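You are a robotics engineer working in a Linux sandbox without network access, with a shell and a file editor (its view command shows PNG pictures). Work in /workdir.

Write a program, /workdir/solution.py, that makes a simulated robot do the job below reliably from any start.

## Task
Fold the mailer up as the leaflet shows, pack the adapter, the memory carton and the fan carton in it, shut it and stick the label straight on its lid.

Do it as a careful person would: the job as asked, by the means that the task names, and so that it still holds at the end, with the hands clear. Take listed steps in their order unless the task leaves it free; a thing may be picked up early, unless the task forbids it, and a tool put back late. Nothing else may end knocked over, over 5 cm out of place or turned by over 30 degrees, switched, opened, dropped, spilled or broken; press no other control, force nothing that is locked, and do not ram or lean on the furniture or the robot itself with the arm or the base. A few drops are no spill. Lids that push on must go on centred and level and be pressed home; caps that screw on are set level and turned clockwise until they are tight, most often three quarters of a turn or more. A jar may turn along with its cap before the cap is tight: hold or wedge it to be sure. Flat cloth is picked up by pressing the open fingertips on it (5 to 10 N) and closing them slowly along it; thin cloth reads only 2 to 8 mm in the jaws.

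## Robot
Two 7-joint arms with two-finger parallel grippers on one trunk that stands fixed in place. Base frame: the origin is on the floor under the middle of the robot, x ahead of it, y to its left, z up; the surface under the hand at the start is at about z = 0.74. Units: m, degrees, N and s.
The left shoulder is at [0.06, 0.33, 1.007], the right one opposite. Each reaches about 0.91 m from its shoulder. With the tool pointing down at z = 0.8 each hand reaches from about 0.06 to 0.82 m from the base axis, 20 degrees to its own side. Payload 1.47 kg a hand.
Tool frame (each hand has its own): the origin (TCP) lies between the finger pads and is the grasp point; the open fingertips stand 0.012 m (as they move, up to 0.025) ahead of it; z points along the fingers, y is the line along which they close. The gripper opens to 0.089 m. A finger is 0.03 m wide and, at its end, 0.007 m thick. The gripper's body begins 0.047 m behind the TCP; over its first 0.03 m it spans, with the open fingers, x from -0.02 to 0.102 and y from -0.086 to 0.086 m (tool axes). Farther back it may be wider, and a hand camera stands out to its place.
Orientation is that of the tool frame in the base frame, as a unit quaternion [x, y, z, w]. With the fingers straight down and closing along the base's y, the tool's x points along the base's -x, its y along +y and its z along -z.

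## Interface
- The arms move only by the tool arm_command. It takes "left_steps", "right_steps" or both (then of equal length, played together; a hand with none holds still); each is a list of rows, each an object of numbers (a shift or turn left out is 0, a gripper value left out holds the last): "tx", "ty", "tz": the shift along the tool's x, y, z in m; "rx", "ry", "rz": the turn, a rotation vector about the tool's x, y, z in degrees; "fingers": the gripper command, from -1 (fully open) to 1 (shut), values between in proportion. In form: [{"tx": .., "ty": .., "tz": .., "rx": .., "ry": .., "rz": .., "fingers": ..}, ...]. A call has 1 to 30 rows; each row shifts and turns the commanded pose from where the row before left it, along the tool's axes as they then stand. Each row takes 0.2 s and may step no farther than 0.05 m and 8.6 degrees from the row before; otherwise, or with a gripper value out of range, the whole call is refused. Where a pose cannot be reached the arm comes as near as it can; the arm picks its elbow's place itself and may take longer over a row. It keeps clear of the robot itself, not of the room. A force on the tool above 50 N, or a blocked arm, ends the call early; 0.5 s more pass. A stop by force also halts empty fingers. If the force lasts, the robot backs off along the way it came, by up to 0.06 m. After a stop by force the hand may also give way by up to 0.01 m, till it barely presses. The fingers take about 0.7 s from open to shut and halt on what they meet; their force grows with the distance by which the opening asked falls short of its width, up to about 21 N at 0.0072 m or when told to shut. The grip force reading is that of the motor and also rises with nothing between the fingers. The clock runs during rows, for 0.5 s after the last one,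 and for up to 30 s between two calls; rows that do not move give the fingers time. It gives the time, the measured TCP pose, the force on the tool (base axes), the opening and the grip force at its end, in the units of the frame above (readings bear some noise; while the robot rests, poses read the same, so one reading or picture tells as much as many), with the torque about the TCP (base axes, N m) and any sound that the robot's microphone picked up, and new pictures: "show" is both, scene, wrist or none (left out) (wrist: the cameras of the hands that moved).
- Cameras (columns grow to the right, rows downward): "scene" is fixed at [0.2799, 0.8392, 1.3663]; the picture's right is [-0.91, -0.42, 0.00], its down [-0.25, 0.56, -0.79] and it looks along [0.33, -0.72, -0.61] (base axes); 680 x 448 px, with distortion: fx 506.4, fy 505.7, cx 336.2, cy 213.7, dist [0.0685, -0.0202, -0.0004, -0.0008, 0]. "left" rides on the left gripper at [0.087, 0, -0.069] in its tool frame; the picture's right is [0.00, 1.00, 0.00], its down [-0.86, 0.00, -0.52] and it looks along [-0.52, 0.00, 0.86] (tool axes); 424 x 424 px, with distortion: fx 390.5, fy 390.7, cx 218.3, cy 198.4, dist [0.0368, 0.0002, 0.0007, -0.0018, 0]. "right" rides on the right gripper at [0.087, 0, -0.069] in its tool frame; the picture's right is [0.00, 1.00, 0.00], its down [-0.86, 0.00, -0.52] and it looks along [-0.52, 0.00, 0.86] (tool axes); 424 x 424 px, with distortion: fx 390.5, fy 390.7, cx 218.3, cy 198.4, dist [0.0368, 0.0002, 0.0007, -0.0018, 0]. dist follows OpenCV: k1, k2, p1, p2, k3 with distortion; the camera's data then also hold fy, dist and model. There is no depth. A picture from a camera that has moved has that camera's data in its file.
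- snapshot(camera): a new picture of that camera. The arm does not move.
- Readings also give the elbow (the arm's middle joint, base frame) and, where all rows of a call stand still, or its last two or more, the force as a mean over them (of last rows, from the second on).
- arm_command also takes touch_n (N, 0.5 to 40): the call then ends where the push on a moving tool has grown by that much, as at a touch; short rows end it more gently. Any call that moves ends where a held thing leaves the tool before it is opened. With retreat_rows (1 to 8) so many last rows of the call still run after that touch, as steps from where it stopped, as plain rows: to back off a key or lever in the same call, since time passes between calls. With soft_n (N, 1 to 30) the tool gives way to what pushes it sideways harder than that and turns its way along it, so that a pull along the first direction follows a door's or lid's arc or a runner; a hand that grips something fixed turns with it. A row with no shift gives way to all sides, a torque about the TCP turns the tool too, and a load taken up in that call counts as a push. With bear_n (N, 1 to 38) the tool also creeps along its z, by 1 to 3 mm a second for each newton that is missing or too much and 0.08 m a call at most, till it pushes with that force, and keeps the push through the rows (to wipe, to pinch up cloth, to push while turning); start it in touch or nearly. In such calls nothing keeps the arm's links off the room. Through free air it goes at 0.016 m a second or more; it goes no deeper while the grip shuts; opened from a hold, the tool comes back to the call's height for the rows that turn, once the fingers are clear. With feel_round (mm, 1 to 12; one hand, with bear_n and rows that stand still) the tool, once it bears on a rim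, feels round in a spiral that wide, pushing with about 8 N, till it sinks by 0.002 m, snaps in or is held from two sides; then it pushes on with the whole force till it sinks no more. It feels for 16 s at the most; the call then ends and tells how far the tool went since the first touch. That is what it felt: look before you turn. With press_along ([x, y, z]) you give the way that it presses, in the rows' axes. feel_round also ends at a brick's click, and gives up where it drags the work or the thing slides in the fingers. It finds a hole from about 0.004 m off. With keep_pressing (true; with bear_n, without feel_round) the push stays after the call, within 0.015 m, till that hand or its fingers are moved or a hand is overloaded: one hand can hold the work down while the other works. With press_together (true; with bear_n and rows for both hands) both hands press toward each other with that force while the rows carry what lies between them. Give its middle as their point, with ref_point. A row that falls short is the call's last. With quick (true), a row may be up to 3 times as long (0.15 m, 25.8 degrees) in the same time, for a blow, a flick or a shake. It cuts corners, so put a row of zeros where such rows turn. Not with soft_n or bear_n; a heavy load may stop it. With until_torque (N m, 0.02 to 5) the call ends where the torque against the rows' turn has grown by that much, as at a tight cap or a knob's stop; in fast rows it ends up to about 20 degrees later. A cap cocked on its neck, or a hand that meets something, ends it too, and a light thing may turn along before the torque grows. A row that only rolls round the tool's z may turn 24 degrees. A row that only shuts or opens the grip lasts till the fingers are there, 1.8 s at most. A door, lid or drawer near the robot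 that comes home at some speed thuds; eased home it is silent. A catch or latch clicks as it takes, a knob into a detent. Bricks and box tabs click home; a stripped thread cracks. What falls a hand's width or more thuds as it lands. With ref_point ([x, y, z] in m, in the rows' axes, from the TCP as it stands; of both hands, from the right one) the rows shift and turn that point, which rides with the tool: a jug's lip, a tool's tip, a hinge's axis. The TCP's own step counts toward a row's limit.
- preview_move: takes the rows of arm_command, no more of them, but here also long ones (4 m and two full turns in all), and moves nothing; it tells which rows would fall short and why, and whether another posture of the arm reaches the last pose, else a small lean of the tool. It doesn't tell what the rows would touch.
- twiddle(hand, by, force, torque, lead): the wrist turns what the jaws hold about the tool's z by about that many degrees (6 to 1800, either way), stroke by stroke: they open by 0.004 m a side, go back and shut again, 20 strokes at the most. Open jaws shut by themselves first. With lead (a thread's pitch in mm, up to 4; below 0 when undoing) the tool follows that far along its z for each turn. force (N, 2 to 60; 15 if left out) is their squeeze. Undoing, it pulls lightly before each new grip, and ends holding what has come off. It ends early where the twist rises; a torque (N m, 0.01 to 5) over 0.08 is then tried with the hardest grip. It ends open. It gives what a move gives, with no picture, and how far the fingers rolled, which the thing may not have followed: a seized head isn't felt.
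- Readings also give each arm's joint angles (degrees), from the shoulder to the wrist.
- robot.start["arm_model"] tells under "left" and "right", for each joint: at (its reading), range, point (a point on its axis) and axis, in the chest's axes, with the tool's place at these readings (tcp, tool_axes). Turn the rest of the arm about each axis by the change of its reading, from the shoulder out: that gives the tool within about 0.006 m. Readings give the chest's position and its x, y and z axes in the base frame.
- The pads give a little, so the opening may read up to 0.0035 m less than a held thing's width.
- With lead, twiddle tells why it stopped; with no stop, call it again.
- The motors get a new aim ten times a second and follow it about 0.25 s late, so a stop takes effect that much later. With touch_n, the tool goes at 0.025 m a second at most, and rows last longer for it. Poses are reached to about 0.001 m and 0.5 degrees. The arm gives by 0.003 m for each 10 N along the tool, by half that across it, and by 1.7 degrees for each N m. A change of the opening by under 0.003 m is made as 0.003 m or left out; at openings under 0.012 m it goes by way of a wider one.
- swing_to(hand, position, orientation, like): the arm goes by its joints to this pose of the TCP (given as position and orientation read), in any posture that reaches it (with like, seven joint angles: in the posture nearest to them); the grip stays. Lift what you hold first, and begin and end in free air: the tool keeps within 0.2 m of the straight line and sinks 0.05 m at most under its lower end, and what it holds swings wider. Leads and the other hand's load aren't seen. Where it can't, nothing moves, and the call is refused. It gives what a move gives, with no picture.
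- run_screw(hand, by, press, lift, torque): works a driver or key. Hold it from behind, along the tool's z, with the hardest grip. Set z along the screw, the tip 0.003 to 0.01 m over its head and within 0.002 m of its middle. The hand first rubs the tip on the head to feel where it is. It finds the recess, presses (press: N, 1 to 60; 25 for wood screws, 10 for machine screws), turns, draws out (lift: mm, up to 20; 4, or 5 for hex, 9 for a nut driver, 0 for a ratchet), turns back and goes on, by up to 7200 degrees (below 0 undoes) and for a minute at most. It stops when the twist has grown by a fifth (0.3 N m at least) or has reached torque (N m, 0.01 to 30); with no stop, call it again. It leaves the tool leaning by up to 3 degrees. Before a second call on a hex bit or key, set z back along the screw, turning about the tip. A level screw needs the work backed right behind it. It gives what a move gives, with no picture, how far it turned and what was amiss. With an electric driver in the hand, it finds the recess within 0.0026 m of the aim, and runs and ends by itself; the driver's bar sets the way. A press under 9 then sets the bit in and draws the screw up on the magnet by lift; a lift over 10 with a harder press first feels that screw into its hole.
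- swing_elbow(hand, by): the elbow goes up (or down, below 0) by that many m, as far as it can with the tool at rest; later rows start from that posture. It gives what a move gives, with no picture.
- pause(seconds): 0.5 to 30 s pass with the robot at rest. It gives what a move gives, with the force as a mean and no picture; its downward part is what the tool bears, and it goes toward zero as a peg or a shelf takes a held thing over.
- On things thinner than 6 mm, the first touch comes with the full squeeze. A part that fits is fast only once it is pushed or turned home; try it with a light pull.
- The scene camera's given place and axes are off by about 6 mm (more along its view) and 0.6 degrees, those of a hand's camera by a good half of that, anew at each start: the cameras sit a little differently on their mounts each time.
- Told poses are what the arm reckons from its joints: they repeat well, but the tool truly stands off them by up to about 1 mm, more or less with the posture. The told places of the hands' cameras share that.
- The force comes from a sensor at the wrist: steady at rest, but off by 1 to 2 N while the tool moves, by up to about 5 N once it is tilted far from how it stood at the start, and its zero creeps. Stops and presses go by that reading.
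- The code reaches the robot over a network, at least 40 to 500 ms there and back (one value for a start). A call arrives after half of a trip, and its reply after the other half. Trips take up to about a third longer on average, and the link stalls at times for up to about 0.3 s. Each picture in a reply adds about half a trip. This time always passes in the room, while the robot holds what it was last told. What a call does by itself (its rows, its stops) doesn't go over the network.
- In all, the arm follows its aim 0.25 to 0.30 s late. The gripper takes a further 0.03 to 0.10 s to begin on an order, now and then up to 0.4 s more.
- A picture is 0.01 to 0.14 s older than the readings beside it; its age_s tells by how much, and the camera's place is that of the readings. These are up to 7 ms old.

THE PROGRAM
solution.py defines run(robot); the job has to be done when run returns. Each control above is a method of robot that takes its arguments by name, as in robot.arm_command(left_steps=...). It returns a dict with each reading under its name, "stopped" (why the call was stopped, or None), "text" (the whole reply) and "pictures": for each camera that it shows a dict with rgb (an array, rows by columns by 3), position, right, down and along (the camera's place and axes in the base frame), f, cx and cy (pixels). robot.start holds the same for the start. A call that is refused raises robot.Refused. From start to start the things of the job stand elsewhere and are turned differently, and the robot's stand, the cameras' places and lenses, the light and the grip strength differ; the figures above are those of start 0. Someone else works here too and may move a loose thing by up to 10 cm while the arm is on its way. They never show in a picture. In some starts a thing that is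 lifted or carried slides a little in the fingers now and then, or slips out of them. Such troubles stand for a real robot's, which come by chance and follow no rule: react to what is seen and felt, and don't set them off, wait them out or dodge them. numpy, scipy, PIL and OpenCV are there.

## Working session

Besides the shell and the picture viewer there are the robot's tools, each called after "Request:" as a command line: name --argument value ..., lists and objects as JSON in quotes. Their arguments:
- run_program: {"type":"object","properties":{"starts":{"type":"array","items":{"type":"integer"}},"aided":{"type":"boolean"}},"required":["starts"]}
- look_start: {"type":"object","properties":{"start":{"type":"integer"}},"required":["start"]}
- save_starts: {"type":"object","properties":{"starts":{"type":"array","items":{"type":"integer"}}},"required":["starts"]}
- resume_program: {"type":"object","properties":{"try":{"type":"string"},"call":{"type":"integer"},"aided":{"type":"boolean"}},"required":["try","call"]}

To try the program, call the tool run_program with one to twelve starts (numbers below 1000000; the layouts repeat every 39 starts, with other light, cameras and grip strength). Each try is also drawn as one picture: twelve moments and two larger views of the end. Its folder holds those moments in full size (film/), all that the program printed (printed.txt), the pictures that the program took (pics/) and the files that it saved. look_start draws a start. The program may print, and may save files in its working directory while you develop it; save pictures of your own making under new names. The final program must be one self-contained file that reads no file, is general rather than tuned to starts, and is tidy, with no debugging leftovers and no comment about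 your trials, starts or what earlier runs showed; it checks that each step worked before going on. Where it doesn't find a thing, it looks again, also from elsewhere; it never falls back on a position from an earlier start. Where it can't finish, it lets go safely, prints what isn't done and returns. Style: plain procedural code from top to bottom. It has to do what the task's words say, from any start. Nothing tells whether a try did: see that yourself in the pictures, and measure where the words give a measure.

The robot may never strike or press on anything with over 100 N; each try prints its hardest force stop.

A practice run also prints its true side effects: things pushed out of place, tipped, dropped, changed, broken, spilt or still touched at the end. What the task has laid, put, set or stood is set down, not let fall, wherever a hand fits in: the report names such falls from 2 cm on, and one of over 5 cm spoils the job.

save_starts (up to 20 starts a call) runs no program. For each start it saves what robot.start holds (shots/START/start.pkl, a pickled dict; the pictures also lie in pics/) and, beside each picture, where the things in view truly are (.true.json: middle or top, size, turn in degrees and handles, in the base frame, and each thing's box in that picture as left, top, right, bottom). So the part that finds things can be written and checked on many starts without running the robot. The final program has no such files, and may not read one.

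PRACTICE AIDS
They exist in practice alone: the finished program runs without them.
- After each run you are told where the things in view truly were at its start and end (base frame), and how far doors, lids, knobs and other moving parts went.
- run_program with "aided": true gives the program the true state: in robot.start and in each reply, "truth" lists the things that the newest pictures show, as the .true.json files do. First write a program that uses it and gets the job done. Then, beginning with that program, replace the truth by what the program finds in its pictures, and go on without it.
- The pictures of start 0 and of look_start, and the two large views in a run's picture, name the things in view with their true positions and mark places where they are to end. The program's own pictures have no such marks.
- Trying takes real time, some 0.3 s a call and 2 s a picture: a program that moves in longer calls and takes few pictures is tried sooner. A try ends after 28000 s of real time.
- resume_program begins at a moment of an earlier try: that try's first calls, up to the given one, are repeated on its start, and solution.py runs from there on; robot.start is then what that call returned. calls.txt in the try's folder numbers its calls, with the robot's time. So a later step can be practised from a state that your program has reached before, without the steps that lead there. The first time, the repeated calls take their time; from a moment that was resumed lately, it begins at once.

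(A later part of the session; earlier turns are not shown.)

Request:
run_program --starts '[132,139,140,142,143,144,146,147]'

```text
start 132: the program ran to its end; ended at 1387 s after 696 calls; force stops 0; side effects: none; picture: runs/102_start132/film.png
truly, at the start (base frame, m): mailer middle [0.393, 0.154, 0.741], turned -54.0 degrees; adapter middle [0.308, 0.461, 0.758], turned 127.0 degrees; mailer inside top [0.397, 0.156, 0.743], turned -54.0 degrees; memory carton middle [0.369, 0.506, 0.754], turned 127.0 degrees; fan carton middle [0.434, 0.555, 0.755], turned 127.0 degrees; label middle [0.616, -0.11, 0.815], turned -68.0 degrees; mailer right outer wall middle [0.466, 0.052, 0.741], turned to -0.0 degrees (shut 90.0, open 0.0); mailer right wall top middle [0.486, 0.024, 0.741], turned to 0.0 degrees (shut 90.0, open 0.0); mailer right inner wall middle [0.506, -0.004, 0.741], turned to 0.0 degrees (shut 90.0, open 0.0); mailer right front ear middle [0.388, 0.008, 0.741], turned to -0.0 degrees (shut 90.0, open 0.0); mailer right back ear middle [0.533, 0.112, 0.741], turned to 0.0 degrees (shut 90.0, open 0.0); grey work tray middle [0.374, 0.51, 0.744], turned 127.0 degrees; mailer front wall middle [0.32, 0.102, 0.741], turned to 0.0 degrees (shut 90.0, open 0.0); mailer back wall middle [0.467, 0.207, 0.741], turned to -0.0 degrees (shut 90.0, open 0.0); mailer left lid wing middle [0.479, 0.345, 0.741], turned to 0.0 degrees (shut 90.0, open 0.0); mailer right lid wing middle [0.601, 0.173, 0.741], turned to 0.0 degrees (shut 90.0, open 0.0)
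truly, at the end (base frame, m): label middle [0.511, 0.099, 0.804], turned -89.0 degrees; mailer right wall top middle [0.512, 0.03, 0.805], turned to 89.6 degrees (shut 90.0, open 0.0); mailer left wall top middle [0.508, 0.21, 0.804], turned to 93.1 degrees (shut 90.0, open 0.0); mailer right outer wall middle [0.512, 0.026, 0.773], turned to 89.6 degrees (shut 90.0, open 0.0); mailer right lid wing middle [0.513, 0.04, 0.779], turned to 95.0 degrees (shut 90.0, open 0.0); mailer right inner wall middle [0.512, 0.033, 0.774], turned to 89.7 degrees (shut 90.0, open 0.0); label feeder middle [0.65, -0.096, 0.777], turned -68.0 degrees; mailer left lid wing middle [0.509, 0.201, 0.779], turned to 90.8 degrees (shut 90.0, open 0.0); mailer left outer wall middle [0.508, 0.213, 0.773], turned to 89.6 degrees (shut 90.0, open 0.0); mailer left inner wall middle [0.508, 0.206, 0.773], turned to 86.2 degrees (shut 90.0, open 0.0); mailer lid middle [0.511, 0.12, 0.802], turned to 91.5 degrees (shut 90.0, open 0.0); mailer front wall middle [0.451, 0.118, 0.773], turned to 89.4 degrees (shut 90.0, open 0.0); mailer tuck flap middle [0.454, 0.118, 0.772], turned to 88.1 degrees (shut 90.0, open 0.0); mailer back wall middle [0.569, 0.121, 0.773], turned to 90.8 degrees (shut 90.0, open 0.0); grey work tray middle [0.374, 0.51, 0.744], turned 127.0 degrees; yellow plug middle [0.555, -0.362, 0.746], turned 14.0 degrees
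truly, parts that move: mailer right outer wall turns from 90 (shut) to 0 (open) degrees: -0 at the start, -0 to 90.4 on the way, 89.6 at the end; mailer right wall top turns from 90 (shut) to 0 (open) degrees: 0 at the start, -0.1 to 99.3 on the way, 89.6 at the end; mailer right inner wall turns from 90 (shut) to 0 (open) degrees: 0 at the start, 0 to 110.1 on the way, 89.7 at the end; mailer right front ear turns from 90 (shut) to 0 (open) degrees: -0 at the start, -1.5 to 157.1 on the way, 89.5 at the end; mailer right back ear turns from 90 (shut) to 0 (open) degrees: 0 at the start, -75.9 to 159.5 on the way, 89.5 at the end; mailer front wall turns from 90 (shut) to 0 (open) degrees: 0 at the start, 0 to 125.2 on the way, 89.4 at the end; mailer back wall turns from 90 (shut) to 0 (open) degrees: -0 at the start, -0 to 161.7 on the way, 90.8 at the end; mailer left lid wing turns from 90 (shut) to 0 (open) degrees: 0 at the start, -8.9 to 163.2 on the way, 90.8 at the end
The mailer is folded, packed, shut and labelled.

start 139: the program ran to its end; ended at 1122 s after 662 calls; force stops 0; side effects: none; picture: runs/102_start139/film.png
truly, at the start (base frame, m): mailer middle [0.452, 0.066, 0.741], turned -79.0 degrees; adapter middle [0.47, 0.455, 0.758], turned 85.0 degrees; mailer inside top [0.456, 0.067, 0.743], turned -79.0 degrees; memory carton middle [0.546, 0.448, 0.754], turned 85.0 degrees; fan carton middle [0.627, 0.442, 0.755], turned 85.0 degrees; label middle [0.609, -0.184, 0.815], turned -89.0 degrees; mailer right outer wall middle [0.476, -0.057, 0.741], turned to -0.0 degrees (shut 90.0, open 0.0); grey work tray middle [0.552, 0.448, 0.744], turned 85.0 degrees; mailer right wall top middle [0.483, -0.091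, 0.741], turned to 0.0 degrees (shut 90.0, open 0.0); mailer right front ear middle [0.387, -0.065, 0.741], turned to -0.0 degrees (shut 90.0, open 0.0); mailer right inner wall middle [0.49, -0.124, 0.741], turned to 0.0 degrees (shut 90.0, open 0.0); mailer right back ear middle [0.562, -0.03, 0.741], turned to 0.0 degrees (shut 90.0, open 0.0); mailer front wall middle [0.363, 0.048, 0.741], turned to -0.0 degrees (shut 90.0, open 0.0); mailer back wall middle [0.541, 0.084, 0.741], turned to -0.0 degrees (shut 90.0, open 0.0); mailer left inner wall middle [0.414, 0.256, 0.741], turned to 0.0 degrees (shut 90.0, open 0.0); label feeder middle [0.646, -0.183, 0.777], turned -89.0 degrees
truly, at the end (base frame, m): label middle [0.516, 0.03, 0.804], turned -89.0 degrees; mailer right wall top middle [0.518, -0.04, 0.805], turned to 87.7 degrees (shut 90.0, open 0.0); mailer left wall top middle [0.514, 0.14, 0.805], turned to 89.6 degrees (shut 90.0, open 0.0); mailer right outer wall middle [0.518, -0.044, 0.773], turned to 89.6 degrees (shut 90.0, open 0.0); mailer right lid wing middle [0.519, -0.03, 0.779], turned to 95.2 degrees (shut 90.0, open 0.0); mailer right inner wall middle [0.518, -0.036, 0.774], turned to 91.7 degrees (shut 90.0, open 0.0); label feeder middle [0.646, -0.183, 0.777], turned -89.0 degrees; mailer left lid wing middle [0.515, 0.131, 0.779], turned to 91.5 degrees (shut 90.0, open 0.0); mailer left outer wall middle [0.514, 0.143, 0.773], turned to 89.6 degrees (shut 90.0, open 0.0); mailer left inner wall middle [0.514, 0.136, 0.774], turned to 89.8 degrees (shut 90.0, open 0.0); mailer lid middle [0.517, 0.05, 0.802], turned to 91.5 degrees (shut 90.0, open 0.0); mailer front wall middle [0.457, 0.049, 0.773], turned to 89.4 degrees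 (shut 90.0, open 0.0); mailer tuck flap middle [0.46, 0.049, 0.772], turned to 88.1 degrees (shut 90.0, open 0.0); mailer back wall middle [0.575, 0.051, 0.773], turned to 90.8 degrees (shut 90.0, open 0.0); grey work tray middle [0.552, 0.448, 0.744], turned 85.0 degrees; red plug middle [0.504, -0.478, 0.745], turned 6.0 degrees
truly, parts that move: mailer right outer wall turns from 90 (shut) to 0 (open) degrees: -0 at the start, -0.2 to 90.4 on the way, 89.6 at the end; mailer right wall top turns from 90 (shut) to 0 (open) degrees: 0 at the start, -0.1 to 99.4 on the way, 87.7 at the end; mailer right front ear turns from 90 (shut) to 0 (open) degrees: -0 at the start, -1.5 to 155.9 on the way, 89.5 at the end; mailer right inner wall turns from 90 (shut) to 0 (open) degrees: 0 at the start, 0 to 110 on the way, 91.7 at the end; mailer right back ear turns from 90 (shut) to 0 (open) degrees: 0 at the start, -68 to 158.3 on the way, 89.5 at the end; mailer front wall turns from 90 (shut) to 0 (open) degrees: -0 at the start, -0 to 125 on the way, 89.4 at the end; mailer back wall turns from 90 (shut) to 0 (open) degrees: -0 at the start, -0 to 159.8 on the way, 90.8 at the end; mailer left inner wall turns from 90 (shut) to 0 (open) degrees: 0 at the start, 0 to 105.2 on the way, 89.8 at the end
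The mailer is folded, packed, shut and labelled.

start 140: the program ran to its end; ended at 1246 s after 631 calls; force stops 0; side effects: none; picture: runs/102_start140/film.png
truly, at the start (base frame, m): mailer middle [0.484, 0.03, 0.741], turned -81.0 degrees; adapter middle [0.491, 0.343, 0.758], turned 115.0 degrees; mailer inside top [0.488, 0.031, 0.743], turned -81.0 degrees; memory carton middle [0.56, 0.375, 0.754], turned 115.0 degrees; fan carton middle [0.634, 0.408, 0.755], turned 115.0 degrees; label middle [0.697, -0.238, 0.815], turned -58.0 degrees; mailer right outer wall middle [0.505, -0.093, 0.741], turned to -0.0 degrees (shut 90.0, open 0.0); mailer front wall middle [0.395, 0.016, 0.741], turned to -0.0 degrees (shut 90.0, open 0.0); mailer right front ear middle [0.415, -0.099, 0.741], turned to -0.0 degrees (shut 90.0, open 0.0); mailer right wall top middle [0.51, -0.127, 0.741], turned to 0.0 degrees (shut 90.0, open 0.0); mailer right back ear middle [0.591, -0.07, 0.741], turned to 0.0 degrees (shut 90.0, open 0.0); mailer back wall middle [0.574, 0.045, 0.741], turned to -0.0 degrees (shut 90.0, open 0.0); mailer right inner wall middle [0.516, -0.161, 0.741], turned to 0.0 degrees (shut 90.0, open 0.0); mailer left front ear middle [0.377, 0.13, 0.741], turned to -0.0 degrees (shut 90.0, open 0.0); mailer left outer wall middle [0.464, 0.154, 0.741], turned to -0.0 degrees (shut 90.0, open 0.0); grey work tray middle [0.566, 0.377, 0.744], turned 115.0 degrees
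truly, at the end (base frame, m): label middle [0.518, 0.001, 0.804], turned -89.0 degrees; mailer right wall top middle [0.519, -0.069, 0.804], turned to 93.0 degrees (shut 90.0, open 0.0); mailer left wall top middle [0.517, 0.111, 0.805], turned to 85.2 degrees (shut 90.0, open 0.0); mailer right outer wall middle [0.519, -0.072, 0.773], turned to 89.6 degrees (shut 90.0, open 0.0); mailer right lid wing middle [0.52, -0.059, 0.779], turned to 94.5 degrees (shut 90.0, open 0.0); mailer right inner wall middle [0.519, -0.065, 0.773], turned to 86.4 degrees (shut 90.0, open 0.0); mailer left lid wing middle [0.518, 0.103, 0.779], turned to 91.3 degrees (shut 90.0, open 0.0); mailer left outer wall middle [0.517, 0.115, 0.773], turned to 89.6 degrees (shut 90.0, open 0.0); mailer left inner wall middle [0.517, 0.108, 0.774], turned to 94.2 degrees (shut 90.0, open 0.0); mailer lid middle [0.518, 0.021, 0.802], turned to 91.5 degrees (shut 90.0, open 0.0); mailer front wall middle [0.458, 0.021, 0.773], turned to 89.4 degrees (shut 90.0, open 0.0); mailer tuck flap middle [0.462, 0.021, 0.772], turned to 88.1 degrees (shut 90.0, open 0.0); grey work tray middle [0.566, 0.377, 0.744], turned 115.0 degrees; label feeder middle [0.729, -0.219, 0.777], turned -58.0 degrees; mailer back wall middle [0.576, 0.022, 0.773], turned to 90.8 degrees (shut 90.0, open 0.0)
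truly, parts that move: mailer right outer wall turns from 90 (shut) to 0 (open) degrees: -0 at the start, -0 to 90.4 on the way, 89.6 at the end; mailer front wall turns from 90 (shut) to 0 (open) degrees: -0 at the start, -0 to 125.2 on the way, 89.4 at the end; mailer right front ear turns from 90 (shut) to 0 (open) degrees: -0 at the start, -1.5 to 156.6 on the way, 89.5 at the end; mailer right wall top turns from 90 (shut) to 0 (open) degrees: 0 at the start, -0.1 to 99.3 on the way, 93 at the end; mailer right back ear turns from 90 (shut) to 0 (open) degrees: 0 at the start, -70.7 to 158.9 on the way, 89.5 at the end; mailer back wall turns from 90 (shut) to 0 (open) degrees: -0 at the start, -0 to 160.2 on the way, 90.8 at the end; mailer right inner wall turns from 90 (shut) to 0 (open) degrees: 0 at the start, 0 to 109.9 on the way, 86.4 at the end; mailer left front ear turns from 90 (shut) to 0 (open) degrees: -0 at the start, -1.5 to 156.6 on the way, 89.5 at the end
The mailer is folded, packed, shut and labelled.

start 142: the program ran to its end; ended at 1073 s after 648 calls; force stops 0; side effects: none; picture: runs/102_start142/film.png
truly, at the start (base frame, m): mailer middle [0.517, 0.106, 0.741], turned -93.0 degrees; adapter middle [0.419, 0.443, 0.758], turned 92.0 degrees; mailer inside top [0.521, 0.105, 0.743], turned -93.0 degrees; memory carton middle [0.495, 0.446, 0.754], turned 92.0 degrees; fan carton middle [0.576, 0.449, 0.755], turned 92.0 degrees; label middle [0.719, -0.163, 0.815], turned -87.0 degrees; grey work tray middle [0.501, 0.446, 0.744], turned 92.0 degrees; mailer right wall top middle [0.508, -0.054, 0.741], turned to 0.0 degrees (shut 90.0, open 0.0); mailer right front ear middle [0.422, -0.006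, 0.741], turned to -0.0 degrees (shut 90.0, open 0.0); mailer right outer wall middle [0.51, -0.019, 0.741], turned to -0.0 degrees (shut 90.0, open 0.0); mailer right inner wall middle [0.507, -0.088, 0.741], turned to 0.0 degrees (shut 90.0, open 0.0); mailer right back ear middle [0.6, -0.015, 0.741], turned to 0.0 degrees (shut 90.0, open 0.0); mailer left inner wall middle [0.527, 0.299, 0.741], turned to 0.0 degrees (shut 90.0, open 0.0); mailer front wall middle [0.427, 0.11, 0.741], turned to 0.0 degrees (shut 90.0, open 0.0); mailer left wall top middle [0.525, 0.265, 0.741], turned to 0.0 degrees (shut 90.0, open 0.0); mailer back wall middle [0.607, 0.101, 0.741], turned to -0.0 degrees (shut 90.0, open 0.0)
truly, at the end (base frame, m): label middle [0.534, 0.02, 0.804], turned -88.0 degrees; mailer right wall top middle [0.537, -0.05, 0.805], turned to 88.3 degrees (shut 90.0, open 0.0); mailer left wall top middle [0.528, 0.13, 0.805], turned to 85.9 degrees (shut 90.0, open 0.0); mailer right outer wall middle [0.537, -0.054, 0.773], turned to 89.6 degrees (shut 90.0, open 0.0); mailer right lid wing middle [0.537, -0.04, 0.779], turned to 95.1 degrees (shut 90.0, open 0.0); mailer right inner wall middle [0.537, -0.047, 0.774], turned to 91.0 degrees (shut 90.0, open 0.0); mailer left lid wing middle [0.529, 0.121, 0.779], turned to 92.7 degrees (shut 90.0, open 0.0); mailer left outer wall middle [0.528, 0.133, 0.773], turned to 89.6 degrees (shut 90.0, open 0.0); mailer left inner wall middle [0.528, 0.126, 0.774], turned to 93.4 degrees (shut 90.0, open 0.0); mailer lid middle [0.533, 0.04, 0.802], turned to 91.5 degrees (shut 90.0, open 0.0); mailer front wall middle [0.473, 0.037, 0.773], turned to 89.4 degrees (shut 90.0, open 0.0); mailer tuck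 flap middle [0.476, 0.037, 0.772], turned to 88.1 degrees (shut 90.0, open 0.0); blue plug middle [0.557, -0.416, 0.744], turned 10.0 degrees; mailer back wall middle [0.591, 0.043, 0.773], turned to 90.8 degrees (shut 90.0, open 0.0); grey work tray middle [0.501, 0.446, 0.744], turned 92.0 degrees; label feeder middle [0.756, -0.161, 0.777], turned -87.0 degrees
truly, parts that move: mailer right wall top turns from 90 (shut) to 0 (open) degrees: 0 at the start, -0.1 to 99.2 on the way, 88.3 at the end; mailer right front ear turns from 90 (shut) to 0 (open) degrees: -0 at the start, -1.4 to 156.2 on the way, 89.5 at the end; mailer right outer wall turns from 90 (shut) to 0 (open) degrees: -0 at the start, -0.5 to 90.4 on the way, 89.6 at the end; mailer right inner wall turns from 90 (shut) to 0 (open) degrees: 0 at the start, 0 to 108.2 on the way, 91 at the end; mailer right back ear turns from 90 (shut) to 0 (open) degrees: 0 at the start, -71.2 to 160.2 on the way, 89.5 at the end; mailer left inner wall turns from 90 (shut) to 0 (open) degrees: 0 at the start, 0 to 109.5 on the way, 93.4 at the end; mailer front wall turns from 90 (shut) to 0 (open) degrees: 0 at the start, 0 to 125.1 on the way, 89.4 at the end; mailer left wall top turns from 90 (shut) to 0 (open) degrees: 0 at the start, 0 to 99.5 on the way, 85.9 at the end
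The mailer is folded, packed, shut and labelled.

start 143: the program ran to its end; ended at 1315 s after 715 calls; force stops 0; side effects: none; picture: runs/102_start143/film.png
truly, at the start (base frame, m): mailer middle [0.474, -0.084, 0.741], turned -105.0 degrees; adapter middle [0.531, 0.288, 0.758], turned 66.0 degrees; mailer inside top [0.478, -0.085, 0.743], turned -105.0 degrees; memory carton middle [0.601, 0.258, 0.754], turned 66.0 degrees; fan carton middle [0.675, 0.226, 0.755], turned 66.0 degrees; label middle [0.574, -0.378, 0.815], turned -82.0 degrees; mailer right outer wall middle [0.442, -0.205, 0.741], turned to -0.0 degrees (shut 90.0, open 0.0); mailer front wall middle [0.387, -0.061, 0.741], turned to -0.0 degrees (shut 90.0, open 0.0); mailer right front ear middle [0.358, -0.174, 0.741], turned to -0.0 degrees (shut 90.0, open 0.0); mailer right wall top middle [0.433, -0.239, 0.741], turned to 0.0 degrees (shut 90.0, open 0.0); mailer back wall middle [0.562, -0.107, 0.741], turned to -0.0 degrees (shut 90.0, open 0.0); mailer right back ear middle [0.531, -0.219, 0.741], turned to 0.0 degrees (shut 90.0, open 0.0); mailer right inner wall middle [0.425, -0.272, 0.741], turned to 0.0 degrees (shut 90.0, open 0.0); mailer left outer wall middle [0.506, 0.037, 0.741], turned to -0.0 degrees (shut 90.0, open 0.0); mailer left front ear middle [0.417, 0.051, 0.741], turned to -0.0 degrees (shut 90.0, open 0.0); mailer left back ear middle [0.59, 0.006, 0.741], turned to 0.0 degrees (shut 90.0, open 0.0)
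truly, at the end (base frame, m): label middle [0.516, 0.006, 0.804], turned -88.0 degrees; mailer right wall top middle [0.518, -0.063, 0.804], turned to 91.5 degrees (shut 90.0, open 0.0); mailer left wall top middle [0.514, 0.117, 0.805], turned to 88.2 degrees (shut 90.0, open 0.0); mailer right outer wall middle [0.519, -0.066, 0.773], turned to 89.6 degrees (shut 90.0, open 0.0); mailer right lid wing middle [0.519, -0.053, 0.779], turned to 94.6 degrees (shut 90.0, open 0.0); mailer right inner wall middle [0.518, -0.059, 0.773], turned to 87.8 degrees (shut 90.0, open 0.0); mailer left lid wing middle [0.515, 0.108, 0.779], turned to 92.2 degrees (shut 90.0, open 0.0); mailer left outer wall middle [0.514, 0.121, 0.773], turned to 89.6 degrees (shut 90.0, open 0.0); mailer lid middle [0.517, 0.027, 0.802], turned to 91.5 degrees (shut 90.0, open 0.0); label feeder middle [0.611, -0.373, 0.777], turned -82.0 degrees; grey work tray middle [0.606, 0.256, 0.744], turned 66.0 degrees; mailer front wall middle [0.457, 0.025, 0.773], turned to 89.4 degrees (shut 90.0, open 0.0); mailer tuck flap middle [0.46, 0.026, 0.772], turned to 88.1 degrees (shut 90.0, open 0.0); mailer back wall middle [0.575, 0.029, 0.773], turned to 90.8 degrees (shut 90.0, open 0.0)
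truly, parts that move: mailer right outer wall turns from 90 (shut) to 0 (open) degrees: -0 at the start, -0 to 90.4 on the way, 89.6 at the end; mailer front wall turns from 90 (shut) to 0 (open) degrees: -0 at the start, -0 to 125.1 on the way, 89.4 at the end; mailer right front ear turns from 90 (shut) to 0 (open) degrees: -0 at the start, -1.5 to 155.5 on the way, 89.5 at the end; mailer right wall top turns from 90 (shut) to 0 (open) degrees: 0 at the start, 0 to 99.3 on the way, 91.5 at the end; mailer back wall turns from 90 (shut) to 0 (open) degrees: -0 at the start, -0 to 160.6 on the way, 90.8 at the end; mailer right back ear turns from 90 (shut) to 0 (open) degrees: 0 at the start, -72.3 to 158.1 on the way, 89.5 at the end; mailer right inner wall turns from 90 (shut) to 0 (open) degrees: 0 at the start, 0 to 109.5 on the way, 87.8 at the end; mailer left outer wall turns from 90 (shut) to 0 (open) degrees: -0 at the start, -0 to 90.4 on the way, 89.6 at the end
The mailer is folded, packed, shut and labelled.

start 144: the program ran to its end; ended at 1200 s after 635 calls; force stops 0; side effects: none; picture: runs/102_start144/film.png
truly, at the start (base frame, m): mailer middle [0.54, 0.11, 0.741], turned -89.0 degrees; adapter middle [0.714, 0.322, 0.758], turned 170.0 degrees; mailer inside top [0.544, 0.11, 0.743], turned -89.0 degrees; memory carton middle [0.728, 0.396, 0.754], turned 170.0 degrees; fan carton middle [0.742, 0.476, 0.755], turned 170.0 degrees; label middle [0.698, -0.144, 0.815], turned -92.0 degrees; mailer right front ear middle [0.452, -0.007, 0.741], turned to -0.0 degrees (shut 90.0, open 0.0); mailer right inner wall middle [0.543, -0.084, 0.741], turned to 0.0 degrees (shut 90.0, open 0.0); mailer right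 wall top middle [0.542, -0.049, 0.741], turned to 0.0 degrees (shut 90.0, open 0.0); mailer right outer wall middle [0.542, -0.015, 0.741], turned to -0.0 degrees (shut 90.0, open 0.0); mailer right back ear middle [0.631, -0.005, 0.741], turned to 0.0 degrees (shut 90.0, open 0.0); mailer front wall middle [0.45, 0.109, 0.741], turned to 0.0 degrees (shut 90.0, open 0.0); label feeder middle [0.735, -0.145, 0.777], turned -92.0 degrees; mailer left inner wall middle [0.538, 0.305, 0.741], turned to 0.0 degrees (shut 90.0, open 0.0); mailer back wall middle [0.631, 0.112, 0.741], turned to -0.0 degrees (shut 90.0, open 0.0); mailer left wall top middle [0.538, 0.27, 0.741], turned to 0.0 degrees (shut 90.0, open 0.0)
truly, at the end (base frame, m): label middle [0.528, 0.01, 0.804], turned -89.0 degrees; mailer right wall top middle [0.529, -0.061, 0.805], turned to 89.8 degrees (shut 90.0, open 0.0); mailer left wall top middle [0.522, 0.119, 0.804], turned to 93.1 degrees (shut 90.0, open 0.0); mailer right outer wall middle [0.529, -0.064, 0.773], turned to 89.6 degrees (shut 90.0, open 0.0); mailer right lid wing middle [0.53, -0.051, 0.779], turned to 94.6 degrees (shut 90.0, open 0.0); mailer right inner wall middle [0.529, -0.057, 0.774], turned to 89.5 degrees (shut 90.0, open 0.0); mailer left outer wall middle [0.522, 0.122, 0.773], turned to 89.6 degrees (shut 90.0, open 0.0); mailer left lid wing middle [0.523, 0.11, 0.779], turned to 92.8 degrees (shut 90.0, open 0.0); mailer lid middle [0.526, 0.029, 0.802], turned to 91.5 degrees (shut 90.0, open 0.0); mailer front wall middle [0.466, 0.027, 0.773], turned to 89.4 degrees (shut 90.0, open 0.0); mailer tuck flap middle [0.469, 0.027, 0.772], turned to 88.1 degrees (shut 90.0, open 0.0); label feeder middle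 [0.735, -0.145, 0.777], turned -92.0 degrees; mailer back wall middle [0.584, 0.031, 0.773], turned to 90.8 degrees (shut 90.0, open 0.0); blue plug middle [0.5, -0.464, 0.744], turned 4.0 degrees; red plug middle [0.547, -0.461, 0.745], turned 4.0 degrees; yellow plug middle [0.594, -0.456, 0.746], turned 4.0 degrees
truly, parts that move: mailer right front ear turns from 90 (shut) to 0 (open) degrees: -0 at the start, -1.5 to 156.2 on the way, 89.5 at the end; mailer right inner wall turns from 90 (shut) to 0 (open) degrees: 0 at the start, 0 to 101 on the way, 89.5 at the end; mailer right wall top turns from 90 (shut) to 0 (open) degrees: 0 at the start, -0.1 to 99.1 on the way, 89.8 at the end; mailer right outer wall turns from 90 (shut) to 0 (open) degrees: -0 at the start, -0 to 90.4 on the way, 89.6 at the end; mailer right back ear turns from 90 (shut) to 0 (open) degrees: 0 at the start, -61.9 to 160 on the way, 89.5 at the end; mailer front wall turns from 90 (shut) to 0 (open) degrees: 0 at the start, 0 to 125 on the way, 89.4 at the end; mailer left inner wall turns from 90 (shut) to 0 (open) degrees: 0 at the start, 0 to 99.6 on the way, 86.3 at the end; mailer back wall turns from 90 (shut) to 0 (open) degrees: -0 at the start, -0 to 158.3 on the way, 90.8 at the end
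The mailer is folded, packed, shut and labelled.

start 146: the program ran to its end; ended at 1169 s after 632 calls; force stops 0; side effects: none; picture: runs/102_start146/film.png
truly, at the start (base frame, m): mailer middle [0.579, -0.112, 0.741], turned -96.0 degrees; adapter middle [0.733, 0.226, 0.758], turned -108.0 degrees; mailer inside top [0.583, -0.112, 0.743], turned -96.0 degrees; memory carton middle [0.661, 0.25, 0.754], turned -108.0 degrees; fan carton middle [0.584, 0.275, 0.755], turned -108.0 degrees; label middle [0.667, -0.339, 0.815], turned -88.0 degrees; mailer right front ear middle [0.478, -0.218, 0.741], turned to -0.0 degrees (shut 90.0, open 0.0); mailer front wall middle [0.489, -0.103, 0.741], turned to 0.0 degrees (shut 90.0, open 0.0); mailer right outer wall middle [0.566, -0.236, 0.741], turned to -0.0 degrees (shut 90.0, open 0.0); mailer right wall top middle [0.562, -0.271, 0.741], turned to 0.0 degrees (shut 90.0, open 0.0); mailer right inner wall middle [0.559, -0.305, 0.741], turned to 0.0 degrees (shut 90.0, open 0.0); mailer left front ear middle [0.502, 0.013, 0.741], turned to -0.0 degrees (shut 90.0, open 0.0); mailer right back ear middle [0.655, -0.237, 0.741], turned to 0.0 degrees (shut 90.0, open 0.0); mailer left outer wall middle [0.591, 0.012, 0.741], turned to -0.0 degrees (shut 90.0, open 0.0); mailer back wall middle [0.669, -0.121, 0.741], turned to -0.0 degrees (shut 90.0, open 0.0); mailer left wall top middle [0.595, 0.047, 0.741], turned to 0.0 degrees (shut 90.0, open 0.0)
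truly, at the end (base frame, m): label middle [0.521, 0.008, 0.804], turned -90.0 degrees; mailer right wall top middle [0.524, -0.062, 0.805], turned to 85.7 degrees (shut 90.0, open 0.0); mailer left wall top middle [0.524, 0.118, 0.805], turned to 90.2 degrees (shut 90.0, open 0.0); mailer right outer wall middle [0.524, -0.066, 0.773], turned to 89.6 degrees (shut 90.0, open 0.0); mailer right lid wing middle [0.525, -0.052, 0.779], turned to 94.0 degrees (shut 90.0, open 0.0); mailer right inner wall middle [0.524, -0.058, 0.774], turned to 93.7 degrees (shut 90.0, open 0.0); mailer left lid wing middle [0.525, 0.109, 0.779], turned to 92.4 degrees (shut 90.0, open 0.0); mailer left outer wall middle [0.524, 0.122, 0.773], turned to 89.6 degrees (shut 90.0, open 0.0); mailer lid middle [0.525, 0.028, 0.802], turned to 91.5 degrees (shut 90.0, open 0.0); mailer front wall middle [0.465, 0.028, 0.773], turned to 89.4 degrees (shut 90.0, open 0.0); mailer tuck flap middle [0.468, 0.028, 0.772], turned to 88.1 degrees (shut 90.0, open 0.0); grey work tray middle [0.655, 0.252, 0.744], turned -108.0 degrees; label feeder middle [0.703, -0.338, 0.777], turned -88.0 degrees; mailer back wall middle [0.583, 0.028, 0.773], turned to 90.8 degrees (shut 90.0, open 0.0)
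truly, parts that move: mailer right front ear turns from 90 (shut) to 0 (open) degrees: -0 at the start, -1.5 to 156.2 on the way, 89.5 at the end; mailer front wall turns from 90 (shut) to 0 (open) degrees: 0 at the start, 0 to 125.3 on the way, 89.4 at the end; mailer right outer wall turns from 90 (shut) to 0 (open) degrees: -0 at the start, -0 to 90.4 on the way, 89.6 at the end; mailer right wall top turns from 90 (shut) to 0 (open) degrees: 0 at the start, -0.1 to 99.5 on the way, 85.7 at the end; mailer right inner wall turns from 90 (shut) to 0 (open) degrees: 0 at the start, 0 to 109.8 on the way, 93.7 at the end; mailer left front ear turns from 90 (shut) to 0 (open) degrees: -0 at the start, -1.5 to 157.5 on the way, 89.5 at the end; mailer right back ear turns from 90 (shut) to 0 (open) degrees: 0 at the start, -64.3 to 158.4 on the way, 89.5 at the end; mailer left outer wall turns from 90 (shut) to 0 (open) degrees: -0 at the start, -0.4 to 90.4 on the way, 89.6 at the end
The mailer is folded, packed, shut and labelled.

start 147: the program ran to its end; ended at 339 s after 202 calls; force stops 1, the hardest at 71 N; side effects: none; picture: runs/102_start147/film.png
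truly, at the start (base frame, m): mailer middle [0.554, 0.178, 0.741], turned -96.0 degrees; adapter middle [0.77, 0.422, 0.758], turned -137.0 degrees; mailer inside top [0.558, 0.178, 0.743], turned -96.0 degrees; memory carton middle [0.718, 0.477, 0.754], turned -137.0 degrees; fan carton middle [0.662, 0.536, 0.755], turned -137.0 degrees; label middle [0.783, -0.062, 0.815], turned -77.0 degrees; mailer left inner wall middle [0.573, 0.371, 0.741], turned to 0.0 degrees (shut 90.0, open 0.0); mailer left front ear middle [0.477, 0.303, 0.741], turned to -0.0 degrees (shut 90.0, open 0.0); mailer left wall top middle [0.57, 0.337, 0.741], turned to 0.0 degrees (shut 90.0, open 0.0); mailer right front ear middle [0.454, 0.071, 0.741], turned to -0.0 degrees (shut 90.0, open 0.0); mailer left outer wall middle [0.567, 0.303, 0.741], turned to -0.0 degrees (shut 90.0, open 0.0); mailer right inner wall middle [0.535, -0.015, 0.741], turned to 0.0 degrees (shut 90.0, open 0.0); mailer right wall top middle [0.539, 0.019, 0.741], turned to 0.0 degrees (shut 90.0, open 0.0); mailer right outer wall middle [0.542, 0.054, 0.741], turned to -0.0 degrees (shut 90.0, open 0.0); grey work tray middle [0.714, 0.482, 0.744], turned -137.0 degrees; mailer left back ear middle [0.654, 0.285, 0.741], turned to 0.0 degrees (shut 90.0, open 0.0)
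truly, at the end (base frame, m): mailer middle [0.589, 0.162, 0.781], turned -108.0 degrees; adapter middle [0.77, 0.422, 0.758], turned -137.0 degrees; mailer inside top [0.593, 0.161, 0.78], turned -108.0 degrees; memory carton middle [0.718, 0.477, 0.754], turned -137.0 degrees; fan carton middle [0.662, 0.536, 0.755], turned -137.0 degrees; label middle [0.783, -0.062, 0.815], turned -77.0 degrees; mailer right front ear middle [0.491, 0.071, 0.84], turned to -1.1 degrees (shut 90.0, open 0.0); mailer left front ear middle [0.561, 0.293, 0.841], turned to 0.0 degrees (shut 90.0, open 0.0); mailer front wall middle [0.526, 0.182, 0.841], turned to 1.3 degrees (shut 90.0, open 0.0); mailer right inner wall middle [0.531, -0.023, 0.781], turned to 0.0 degrees (shut 90.0, open 0.0); mailer right wall top middle [0.541, 0.009, 0.781], turned to 0.0 degrees (shut 90.0, open 0.0); mailer right outer wall middle [0.552, 0.043, 0.781], turned to 0.0 degrees (shut 90.0, open 0.0); mailer left outer wall middle [0.627, 0.281, 0.781], turned to 0.1 degrees (shut 90.0, open 0.0)
truly, parts that move: mailer left inner wall turns from 90 (shut) to 0 (open) degrees: 0 at the start, 0 to 0 on the way, -0 at the end; mailer left front ear turns from 90 (shut) to 0 (open) degrees: -0 at the start, -0 to -0 on the way, 0 at the end; mailer left wall top turns from 90 (shut) to 0 (open) degrees: 0 at the start, 0 to 0 on the way, -0 at the end; mailer right front ear turns from 90 (shut) to 0 (open) degrees: -0 at the start, -1.3 to -0 on the way, -1.1 at the end; mailer left outer wall turns from 90 (shut) to 0 (open) degrees: -0 at the start, -0 to 0.3 on the way, 0.1 at the end; mailer right inner wall turns from 90 (shut) to 0 (open) degrees: 0 at the start, 0 to 0 on the way, 0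 at the end; mailer right wall top turns from 90 (shut) to 0 (open) degrees: 0 at the start, 0 to 0 on the way, 0 at the end; mailer right outer wall turns from 90 (shut) to 0 (open) degrees: -0 at the start, -0.5 to 0.4 on the way, 0 at the end
Stopped: the mailer was not found. Not done: crease the front and back walls; stand the back wall up; fold the left side; fold the right side; pack the first item; pack the second item; pack the third item; bend the lid's left side; bend the lid's right side; shut the lid; lay the label on the lid; press the label down straight.
```

```bash
cd /workdir && ./lg 14 102 'TROUBLE|STOP|GAVE|SHORT|refused|thud|peeled|label 1|enter'; ./lg 40 102_start147
```

```text
--- 102_start132
enter -1 cost 6.2 [-49 -73 -16 158 -143 -73 153]
enter 1 cost 7.7 [25 -47 8 158 25 30 101]
peeled [0 -0.6 -0.3] 0.5
c694 label 1.00 [21 0 66] -180 err [0 0 0] 0.0
--- 102_start139
TROUBLE c107 the card gave way under the fingers crease_walls drag_blank pin press 0.3/-0.1/100
peeled [0.2 0.1 -0.9] 0.3
c660 label 1.00 [19 -1 66] -180 err [0 0 0] 0.0
--- 102_start140
peeled [0.5 0.2 -0.3] 0.3
c629 label 1.00 [20 0 66] 180 err [0 0 0] 0.0
--- 102_start142
enter 1 cost 6.7 [-18 -17 30 122 40 70 91]
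peeled [-0.3 -0.2 -0.3] 0.4
c646 label 1.00 [20 1 66] 180 err [0 0 0] 0.0
--- 102_start143
TROUBLE c363 a thing slipped out of the fingers pack_next bring path 0.5/-0.2/100
peeled [-0.2 0.1 -0.2] 0.4
c713 label 1.00 [21 0 66] -180 err [0 0 0] 0.0
--- 102_start144
enter 1 cost 7.1 [-12 -18 30 124 41 66 97]
peeled [-0.3 0.4 -0.2] 0.4
c633 label 1.00 [19 1 66] 178 err [0 0 0] 0.0
--- 102_start146
peeled [-1.1 0.5 0.3] 0.4
c630 label 1.00 [20 -3 66] 180 err [0 0 0] 0.0
--- 102_start147
 STOP c134 stopped in row 4 (left hand): the force on the tool passed its limit at 71 N (the readings are from after the stop) (hand on the other arm); the commanded pose is now the measured one
TROUBLE c134 a hand met something crease_walls park go path 1.3/0.1/99 1.2/-0.1/96
TROUBLE c161 the mailer was not found locate
TROUBLE c180 the mailer was not found locate
TROUBLE c199 the mailer was not found locate
GAVE UP
--- 102_start147
c44 box [554 179] -95.5 sh0.97 edge 467 14 12.0
== survey c46
c57 adapter 0.88 [-263 192 30] -41 err [0 0 0] 0.0
c98 box [555 179] -95.5 sh0.98 
c120 box [498 168] -89.6 sh0.97 
 STOP c134 stopped in row 4 (left hand): the force on the tool passed its limit at 71 N (the readings are from after the stop) (hand on the other arm); the commanded pose is now the measured one
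TROUBLE c134 a hand met something crease_walls park go path 1.3/0.1/99 1.2/-0.1/96
 # 1 trouble 
c153 box [615 175] -118.1 sh0.35 BW=-6/ FW=55/ 
c161 box [579 167] -107.6 sh0.62 BW=0/ FW=77/ 
TROUBLE c161 the mailer was not found locate
 # 2 trouble 
c172 box [614 176] -118.0 sh0.35 BW=-6/ FW=57/ 
c180 box [603 161] -108.5 sh0.49 BW=-7/ FW=70/ 
TROUBLE c180 the mailer was not found locate
 # 3 trouble 
c191 box [616 174] -117.4 sh0.33 BW=-6/ FW=54/ 
c199 box [578 168] -107.6 sh0.63 BW=0/ FW=77/ 
TROUBLE c199 the mailer was not found locate
 # 4 trouble 
GAVE UP
```

View /workdir/runs/102_start147/film.png

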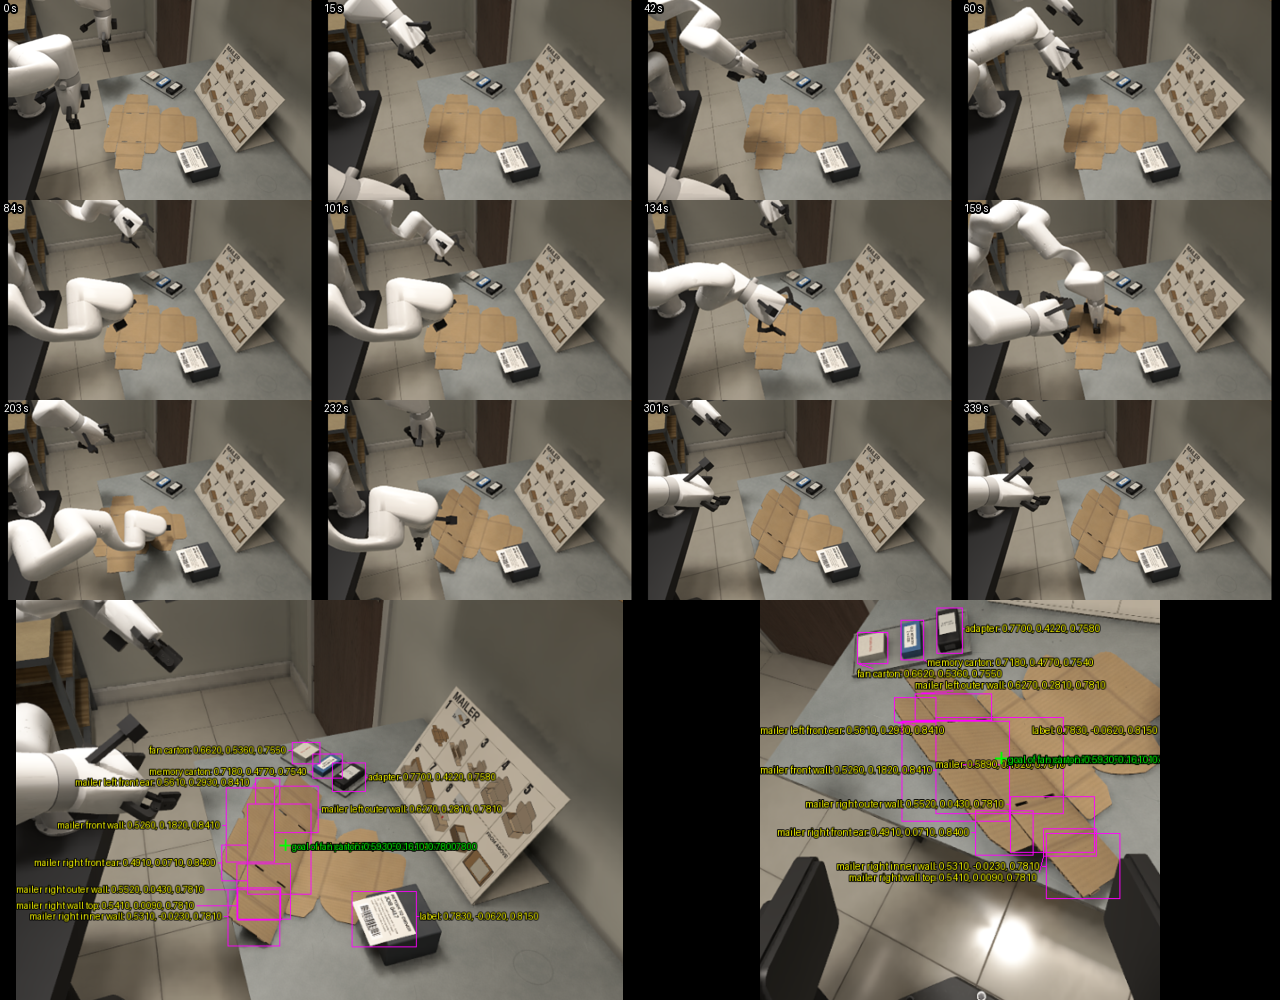

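```bash
cd /workdir && sed -n 120,140p runs/102_start147/calls.txt | cut -c1-260; cat tools/mock.py; python3 tools/mock.py 30 | cut -c1-250 | head -30
```

```text
120 187.5 s snapshot
121 192.1 s swing_to
122 194.9 s arm_command
123 195.1 s snapshot
124 196.6 s arm_command
125 198.1 s arm_command
126 200.2 s arm_command
127 203.0 s swing_to
128 205.0 s arm_command
129 210.8 s arm_command
130 212.2 s arm_command
131 214.7 s arm_command
132 216.0 s arm_command
133 217.6 s arm_command
134 219.0 s arm_command
135 219.3 s snapshot
136 219.7 s snapshot
137 220.1 s snapshot
138 221.2 s arm_command
139 222.5 s arm_command
140 223.5 s arm_command
import sys,glob,pickle,os;sys.path.insert(0,'tools')
from lay import things as true_things
EDGES={0:(353,7),1:(359,-9),2:(389,-10),3:(428,-6),4:(302,11),5:(383,0),6:(362,10),7:(470,0),8:(419,11),9:(410,1),10:(398,-5),11:(395,-1),12:(404,14),16:(473,-11),17:(437,30),28:(326,-16)}
import re,json;EDGES={**{int(k):tuple(v) for k,v in json.load(open('tools/edges.json')).items()},**EDGES}
for f in glob.glob('runs/*/log.txt'):
    m=re.search(r'edge (\d+) (-?\d+)',open(f).read())
    if m: EDGES[int(re.search(r'start(\d+)',f)[1])%39]=int(m[1]),int(m[2])
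exec(open('solution.py').read())
PIC=pickle.load(open('runs/076_start7/m01.pkl','rb'))['pics'][0];PIC['rgb']=cv2.imdecode(PIC['rgb'],1)
NEAR={};Q={}
def edge_points(parts): return np.vstack([a+(b-a)*k for P in parts for a in P for b in P for k in(0,.25,.5)])
HP={w:np.unique(edge_points(hand_parts((np.zeros(3),np.eye(3)),w)).round(),axis=0) for w in range(0,100,10)}
def boxes():
    l=tp('label');yield 'feeder',l,vec(0,41,-37.5),vec(59,55,37.5)
    if not inside('lay_label'): yield 'feeder',l,vec(0,0,0),vec(51,46,1)
    for n in ITEMS:
        if np.linalg.norm(WHERE[n][0]-tp(n)[0])<1 and not inside('bring','rake'): yield 'item',tp(n),vec(0,0,-15),vec(*ITEMS[n][:2],30)/2
    m=tp('memory carton')
    if not inside('bring','rake'): yield 'tray',(m[0]*[1,1,0]+744.5*Z,m[1]),0,vec(56,120,4.5)
def who(): return ([f.name for f in traceback.extract_stack() if f.name not in('go','path','f','g','arm_command','near','who','check','swing_to','enter','withdraw','park','swing','moved','carry','pin','look','press')])[-1]
CLOUD={}
def near(tag,P,r=0):
    if '-c' in sys.argv and tag!='card': W=(P-state['frame'][0])@state['frame'][1];CLOUD.setdefault((who(),r),[]).append(W[W[:,2]-r<85])
    for n,pose,c,h in boxes():
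        e=abs((P-pose[0])@pose[1]-c)-h;d=(np.linalg.norm(np.maximum(e,0),axis=1)+np.minimum(e.max(1),0)-r).min()
        if d<(12 if tag!='card' else 4) and not(n=='feeder' and d>1 and inside('peel_label')): k=who()+':'+tag+'/'+n;NEAR[k]=min(NEAR.get(k,99),d)
def arm_points(s):
    p,R,_,pl=forward(s,Q[s]);k=np.linspace(0,1,8)[:,None]
    return np.vstack([pl[3]+(pl[5]-pl[3])*k,p-R[:,2]*(120+170*k)])
def check(s,p,R,w):
    p=1000*p+TIP*R[:,2]
    if s in Q:
        q=inverse(s,p,R,Q[s])
        if q is None: NEAR[who()+':ik%d'%s]=0
        else:
            Q[s]=q;sv=np.linalg.svd(forward(s,q)[2],compute_uv=False)[-1]
            if sv<16: k=who()+('.park' if inside('park') else '.wd' if inside('withdraw') else '.enter' if inside('enter') else '')+':sv%d'%s;NEAR[k]=min(NEAR.get(k,99),sv)
            if '-q' in sys.argv and sv<22: print(who(),to_work(p,R)[0].round(),to_work(p,R)[1][:,2],np.degrees(q).round(),'%.0f'%sv)
        if p[2]<950: near('arm',arm_points(s),55)
        if -s in Q:
            d=np.linalg.norm(arm_points(s)[:,None]-arm_points(-s),axis=2).min()-110
            if d<25: k=who()+':arms';NEAR[k]=min(NEAR.get(k,99),d)
    if p[2]<900: near('hand',placed((p,R),HP[int(round(w*100))*10]))
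def moved(a,b,angles):
    P=np.vstack(folded(angles))
    for k in np.linspace(.1,1,10): near('card',placed(between(a,b,k),P))
class Mock:
    class Refused(Exception): pass
    def __init__(me):
        me.p={h:(vec(.45,-.3*s,1.05),ori(-Z,-X)) for s,h in HAND.items()};me.w={h:.089 for h in me.p};me.t=0;me.start=me.out()
    def out(me,stopped=None):
        o=dict(stopped=stopped,text='',clock=me.t,heard=None)
        for h,(p,R) in me.p.items(): o.update({h+'_position':p.tolist(),h+'_orientation':Rotation.from_matrix(R).as_quat(),h+'_contact_force':[0,0,0],h+'_torque':[0,0,0],h+'_width':max(me.w[h]+.004*inside('bring'),.008 if inside('roll_side') else .003 if 'label' not in ''.join(f.name for f in traceback.extract_stack()) else .0004),h+'_grasp_force':10,h+'_joint angles':[0]*7})
        return o
    def arm_command(me,**k):
        for h in me.p:
            for r in k.get(h+'_steps',[]):
                p,R=me.p[h];d=vec(*[r.get(a,0) for a in('tx','ty','tz')]);w=vec(*[r.get(a,0) for a in('rx','ry','rz')])
                if np.linalg.norm(d)>.05 or np.linalg.norm(w)>8.6: raise me.Refused('row')
                me.p[h]=p+R@d,R@cv2.Rodrigues(np.radians(w))[0];me.t+=.2
                if 'fingers' in r: me.w[h]=(1-r['fingers'])*.04445
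                check(1 if h=='right' else -1,*me.p[h],me.w[h])
        me.t+=.7;o=me.out('changed by as much as was asked' if 'touch_n' in k and not inside('bring','rake','fold_ears') else None)
        if o['stopped']: o['heard']='click, click'
        return o
    def pause(me,seconds): me.t+=seconds;return me.out()
    def swing_to(me,hand,position,orientation,like=None): me.t+=3;me.p[hand]=vec(*position),Rotation.from_quat(orientation).as_matrix();s=1 if hand=='right' else -1;Q[s]=np.radians(like);check(s,*me.p[hand],me.w[hand]);return me.out()
    def snapshot(me,camera): return {**me.out(),'pictures':{camera:dict(PIC)}}
REAL='-v' in sys.argv
def stub(name,f):
    old=globals()[name]
    def g(*a,**k):
        if REAL: old(*a,**k)
        return f(*a,**k)
    globals()[name]=g
def tp(n): t=TT[n];return pose_at(1000*t['centre'][0],1000*t['centre'][1],t['yaw'],740 if n=='mailer' else 1000*t['foot_top_z'][1])
def inside(*n): return any(f.name in n for f in traceback.extract_stack())
stub('search_mailer',lambda *a:tp('mailer'));stub('fit_mailer',lambda pics,angles,pose,free=(),**k:(pose,{**{n:0 for n in free},**angles},1))
stub('fit_creases',lambda pics,angles,pose,free:(pose,{**{n:0 for n in free},**angles},1))
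stub('find_edge',lambda p:((placed(pose_at(0,0,EDGES[L][1]-90),EDGES[L][0]*Y),rot(Z,EDGES[L][1]-90)),9))
stub('search_thing',lambda n,pic,near,reach:(1,WHERE.get(n,(near,state['frame'][1]))))
stub('fit_thing',lambda n,pics,pose:(1 if not inside('in_box') or np.linalg.norm(to_work(*pose)[0])<90 else 0,pose))
def wrap(name,after):
    old=globals()[name]
    def g(*a): o=old(*a);after(*a);return o
    globals()[name]=g
wrap('rake',lambda n,pose:(OUT.append('rake'),WHERE.update({n:shifted(pose,-(distance_out(pose)-690)*unit((pose[0]-[60,330,0])*[1,1,0]))})))
wrap('bring',lambda n,pose,x:WHERE.update({n:to_base(vec(x,0,20),rot(Z,90))}));wrap('slide_left',lambda n,a,x:WHERE.update({n:to_base(vec(x,0,20),rot(Z,90))}))
def wrap2(name):
    old=globals()[name]
    def g(*a): f=state['frame'];o=old(*a);moved(f,state['frame'],{**state['angles'],**({'front':66,'back':36} if inside('crease_walls') else {})});return o
    globals()[name]=g
wrap2('carry');wrap2('drag_blank')
def log(*a):
    if a[0]=='enter' and float(a[2][5:])>6: OUT.append('%s%d:%s'%([f.name for f in traceback.extract_stack() if f.name not in('enter','log','g','look')][-1],a[1],a[2][5:]))
    elif a[0].startswith(('TROUBLE','pinch','retry')): OUT.append(' '.join(map(str,a[:6])))
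def mark(n):
    if n in('crease_walls','fold_side') and '-s' in sys.argv: OUT.append('%s(%.0f,%.0f,%.0f)'%(n[0].upper(),*state['frame'][0][:2],yaw_of(state['frame'][1])))
def report(*a):pass
report_thing=trace=report;TRIES=1
for L in [int(a) for a in sys.argv[1:] if a.isdigit()] or sorted(EDGES):
    TT=true_things(L);OUT=[]
    for f in glob.glob('runs/*/m01.pkl')+glob.glob('runs/*/d.pkl'):
        if int(re.search(r'start(\d+)',f)[1])%39==L and len({*ITEMS,'label'}-set(TT)): d=pickle.load(open(f,'rb'));TT={**(d['T'] if 'm01' in f else d[1]),**TT}
    WHERE={n:tp(n) for n in [*ITEMS,'label']};state.clear();NEAR.clear();Q.clear();r=Mock();t=time.time();run(r);print(L,*OUT,*['%s=%.0f'%kv for kv in NEAR.items()],flush=True)

if '-c' in sys.argv: pickle.dump(CLOUD,open('/tmp/cloud.pkl','wb'))
The mailer is folded, packed, shut and labelled.
30
```

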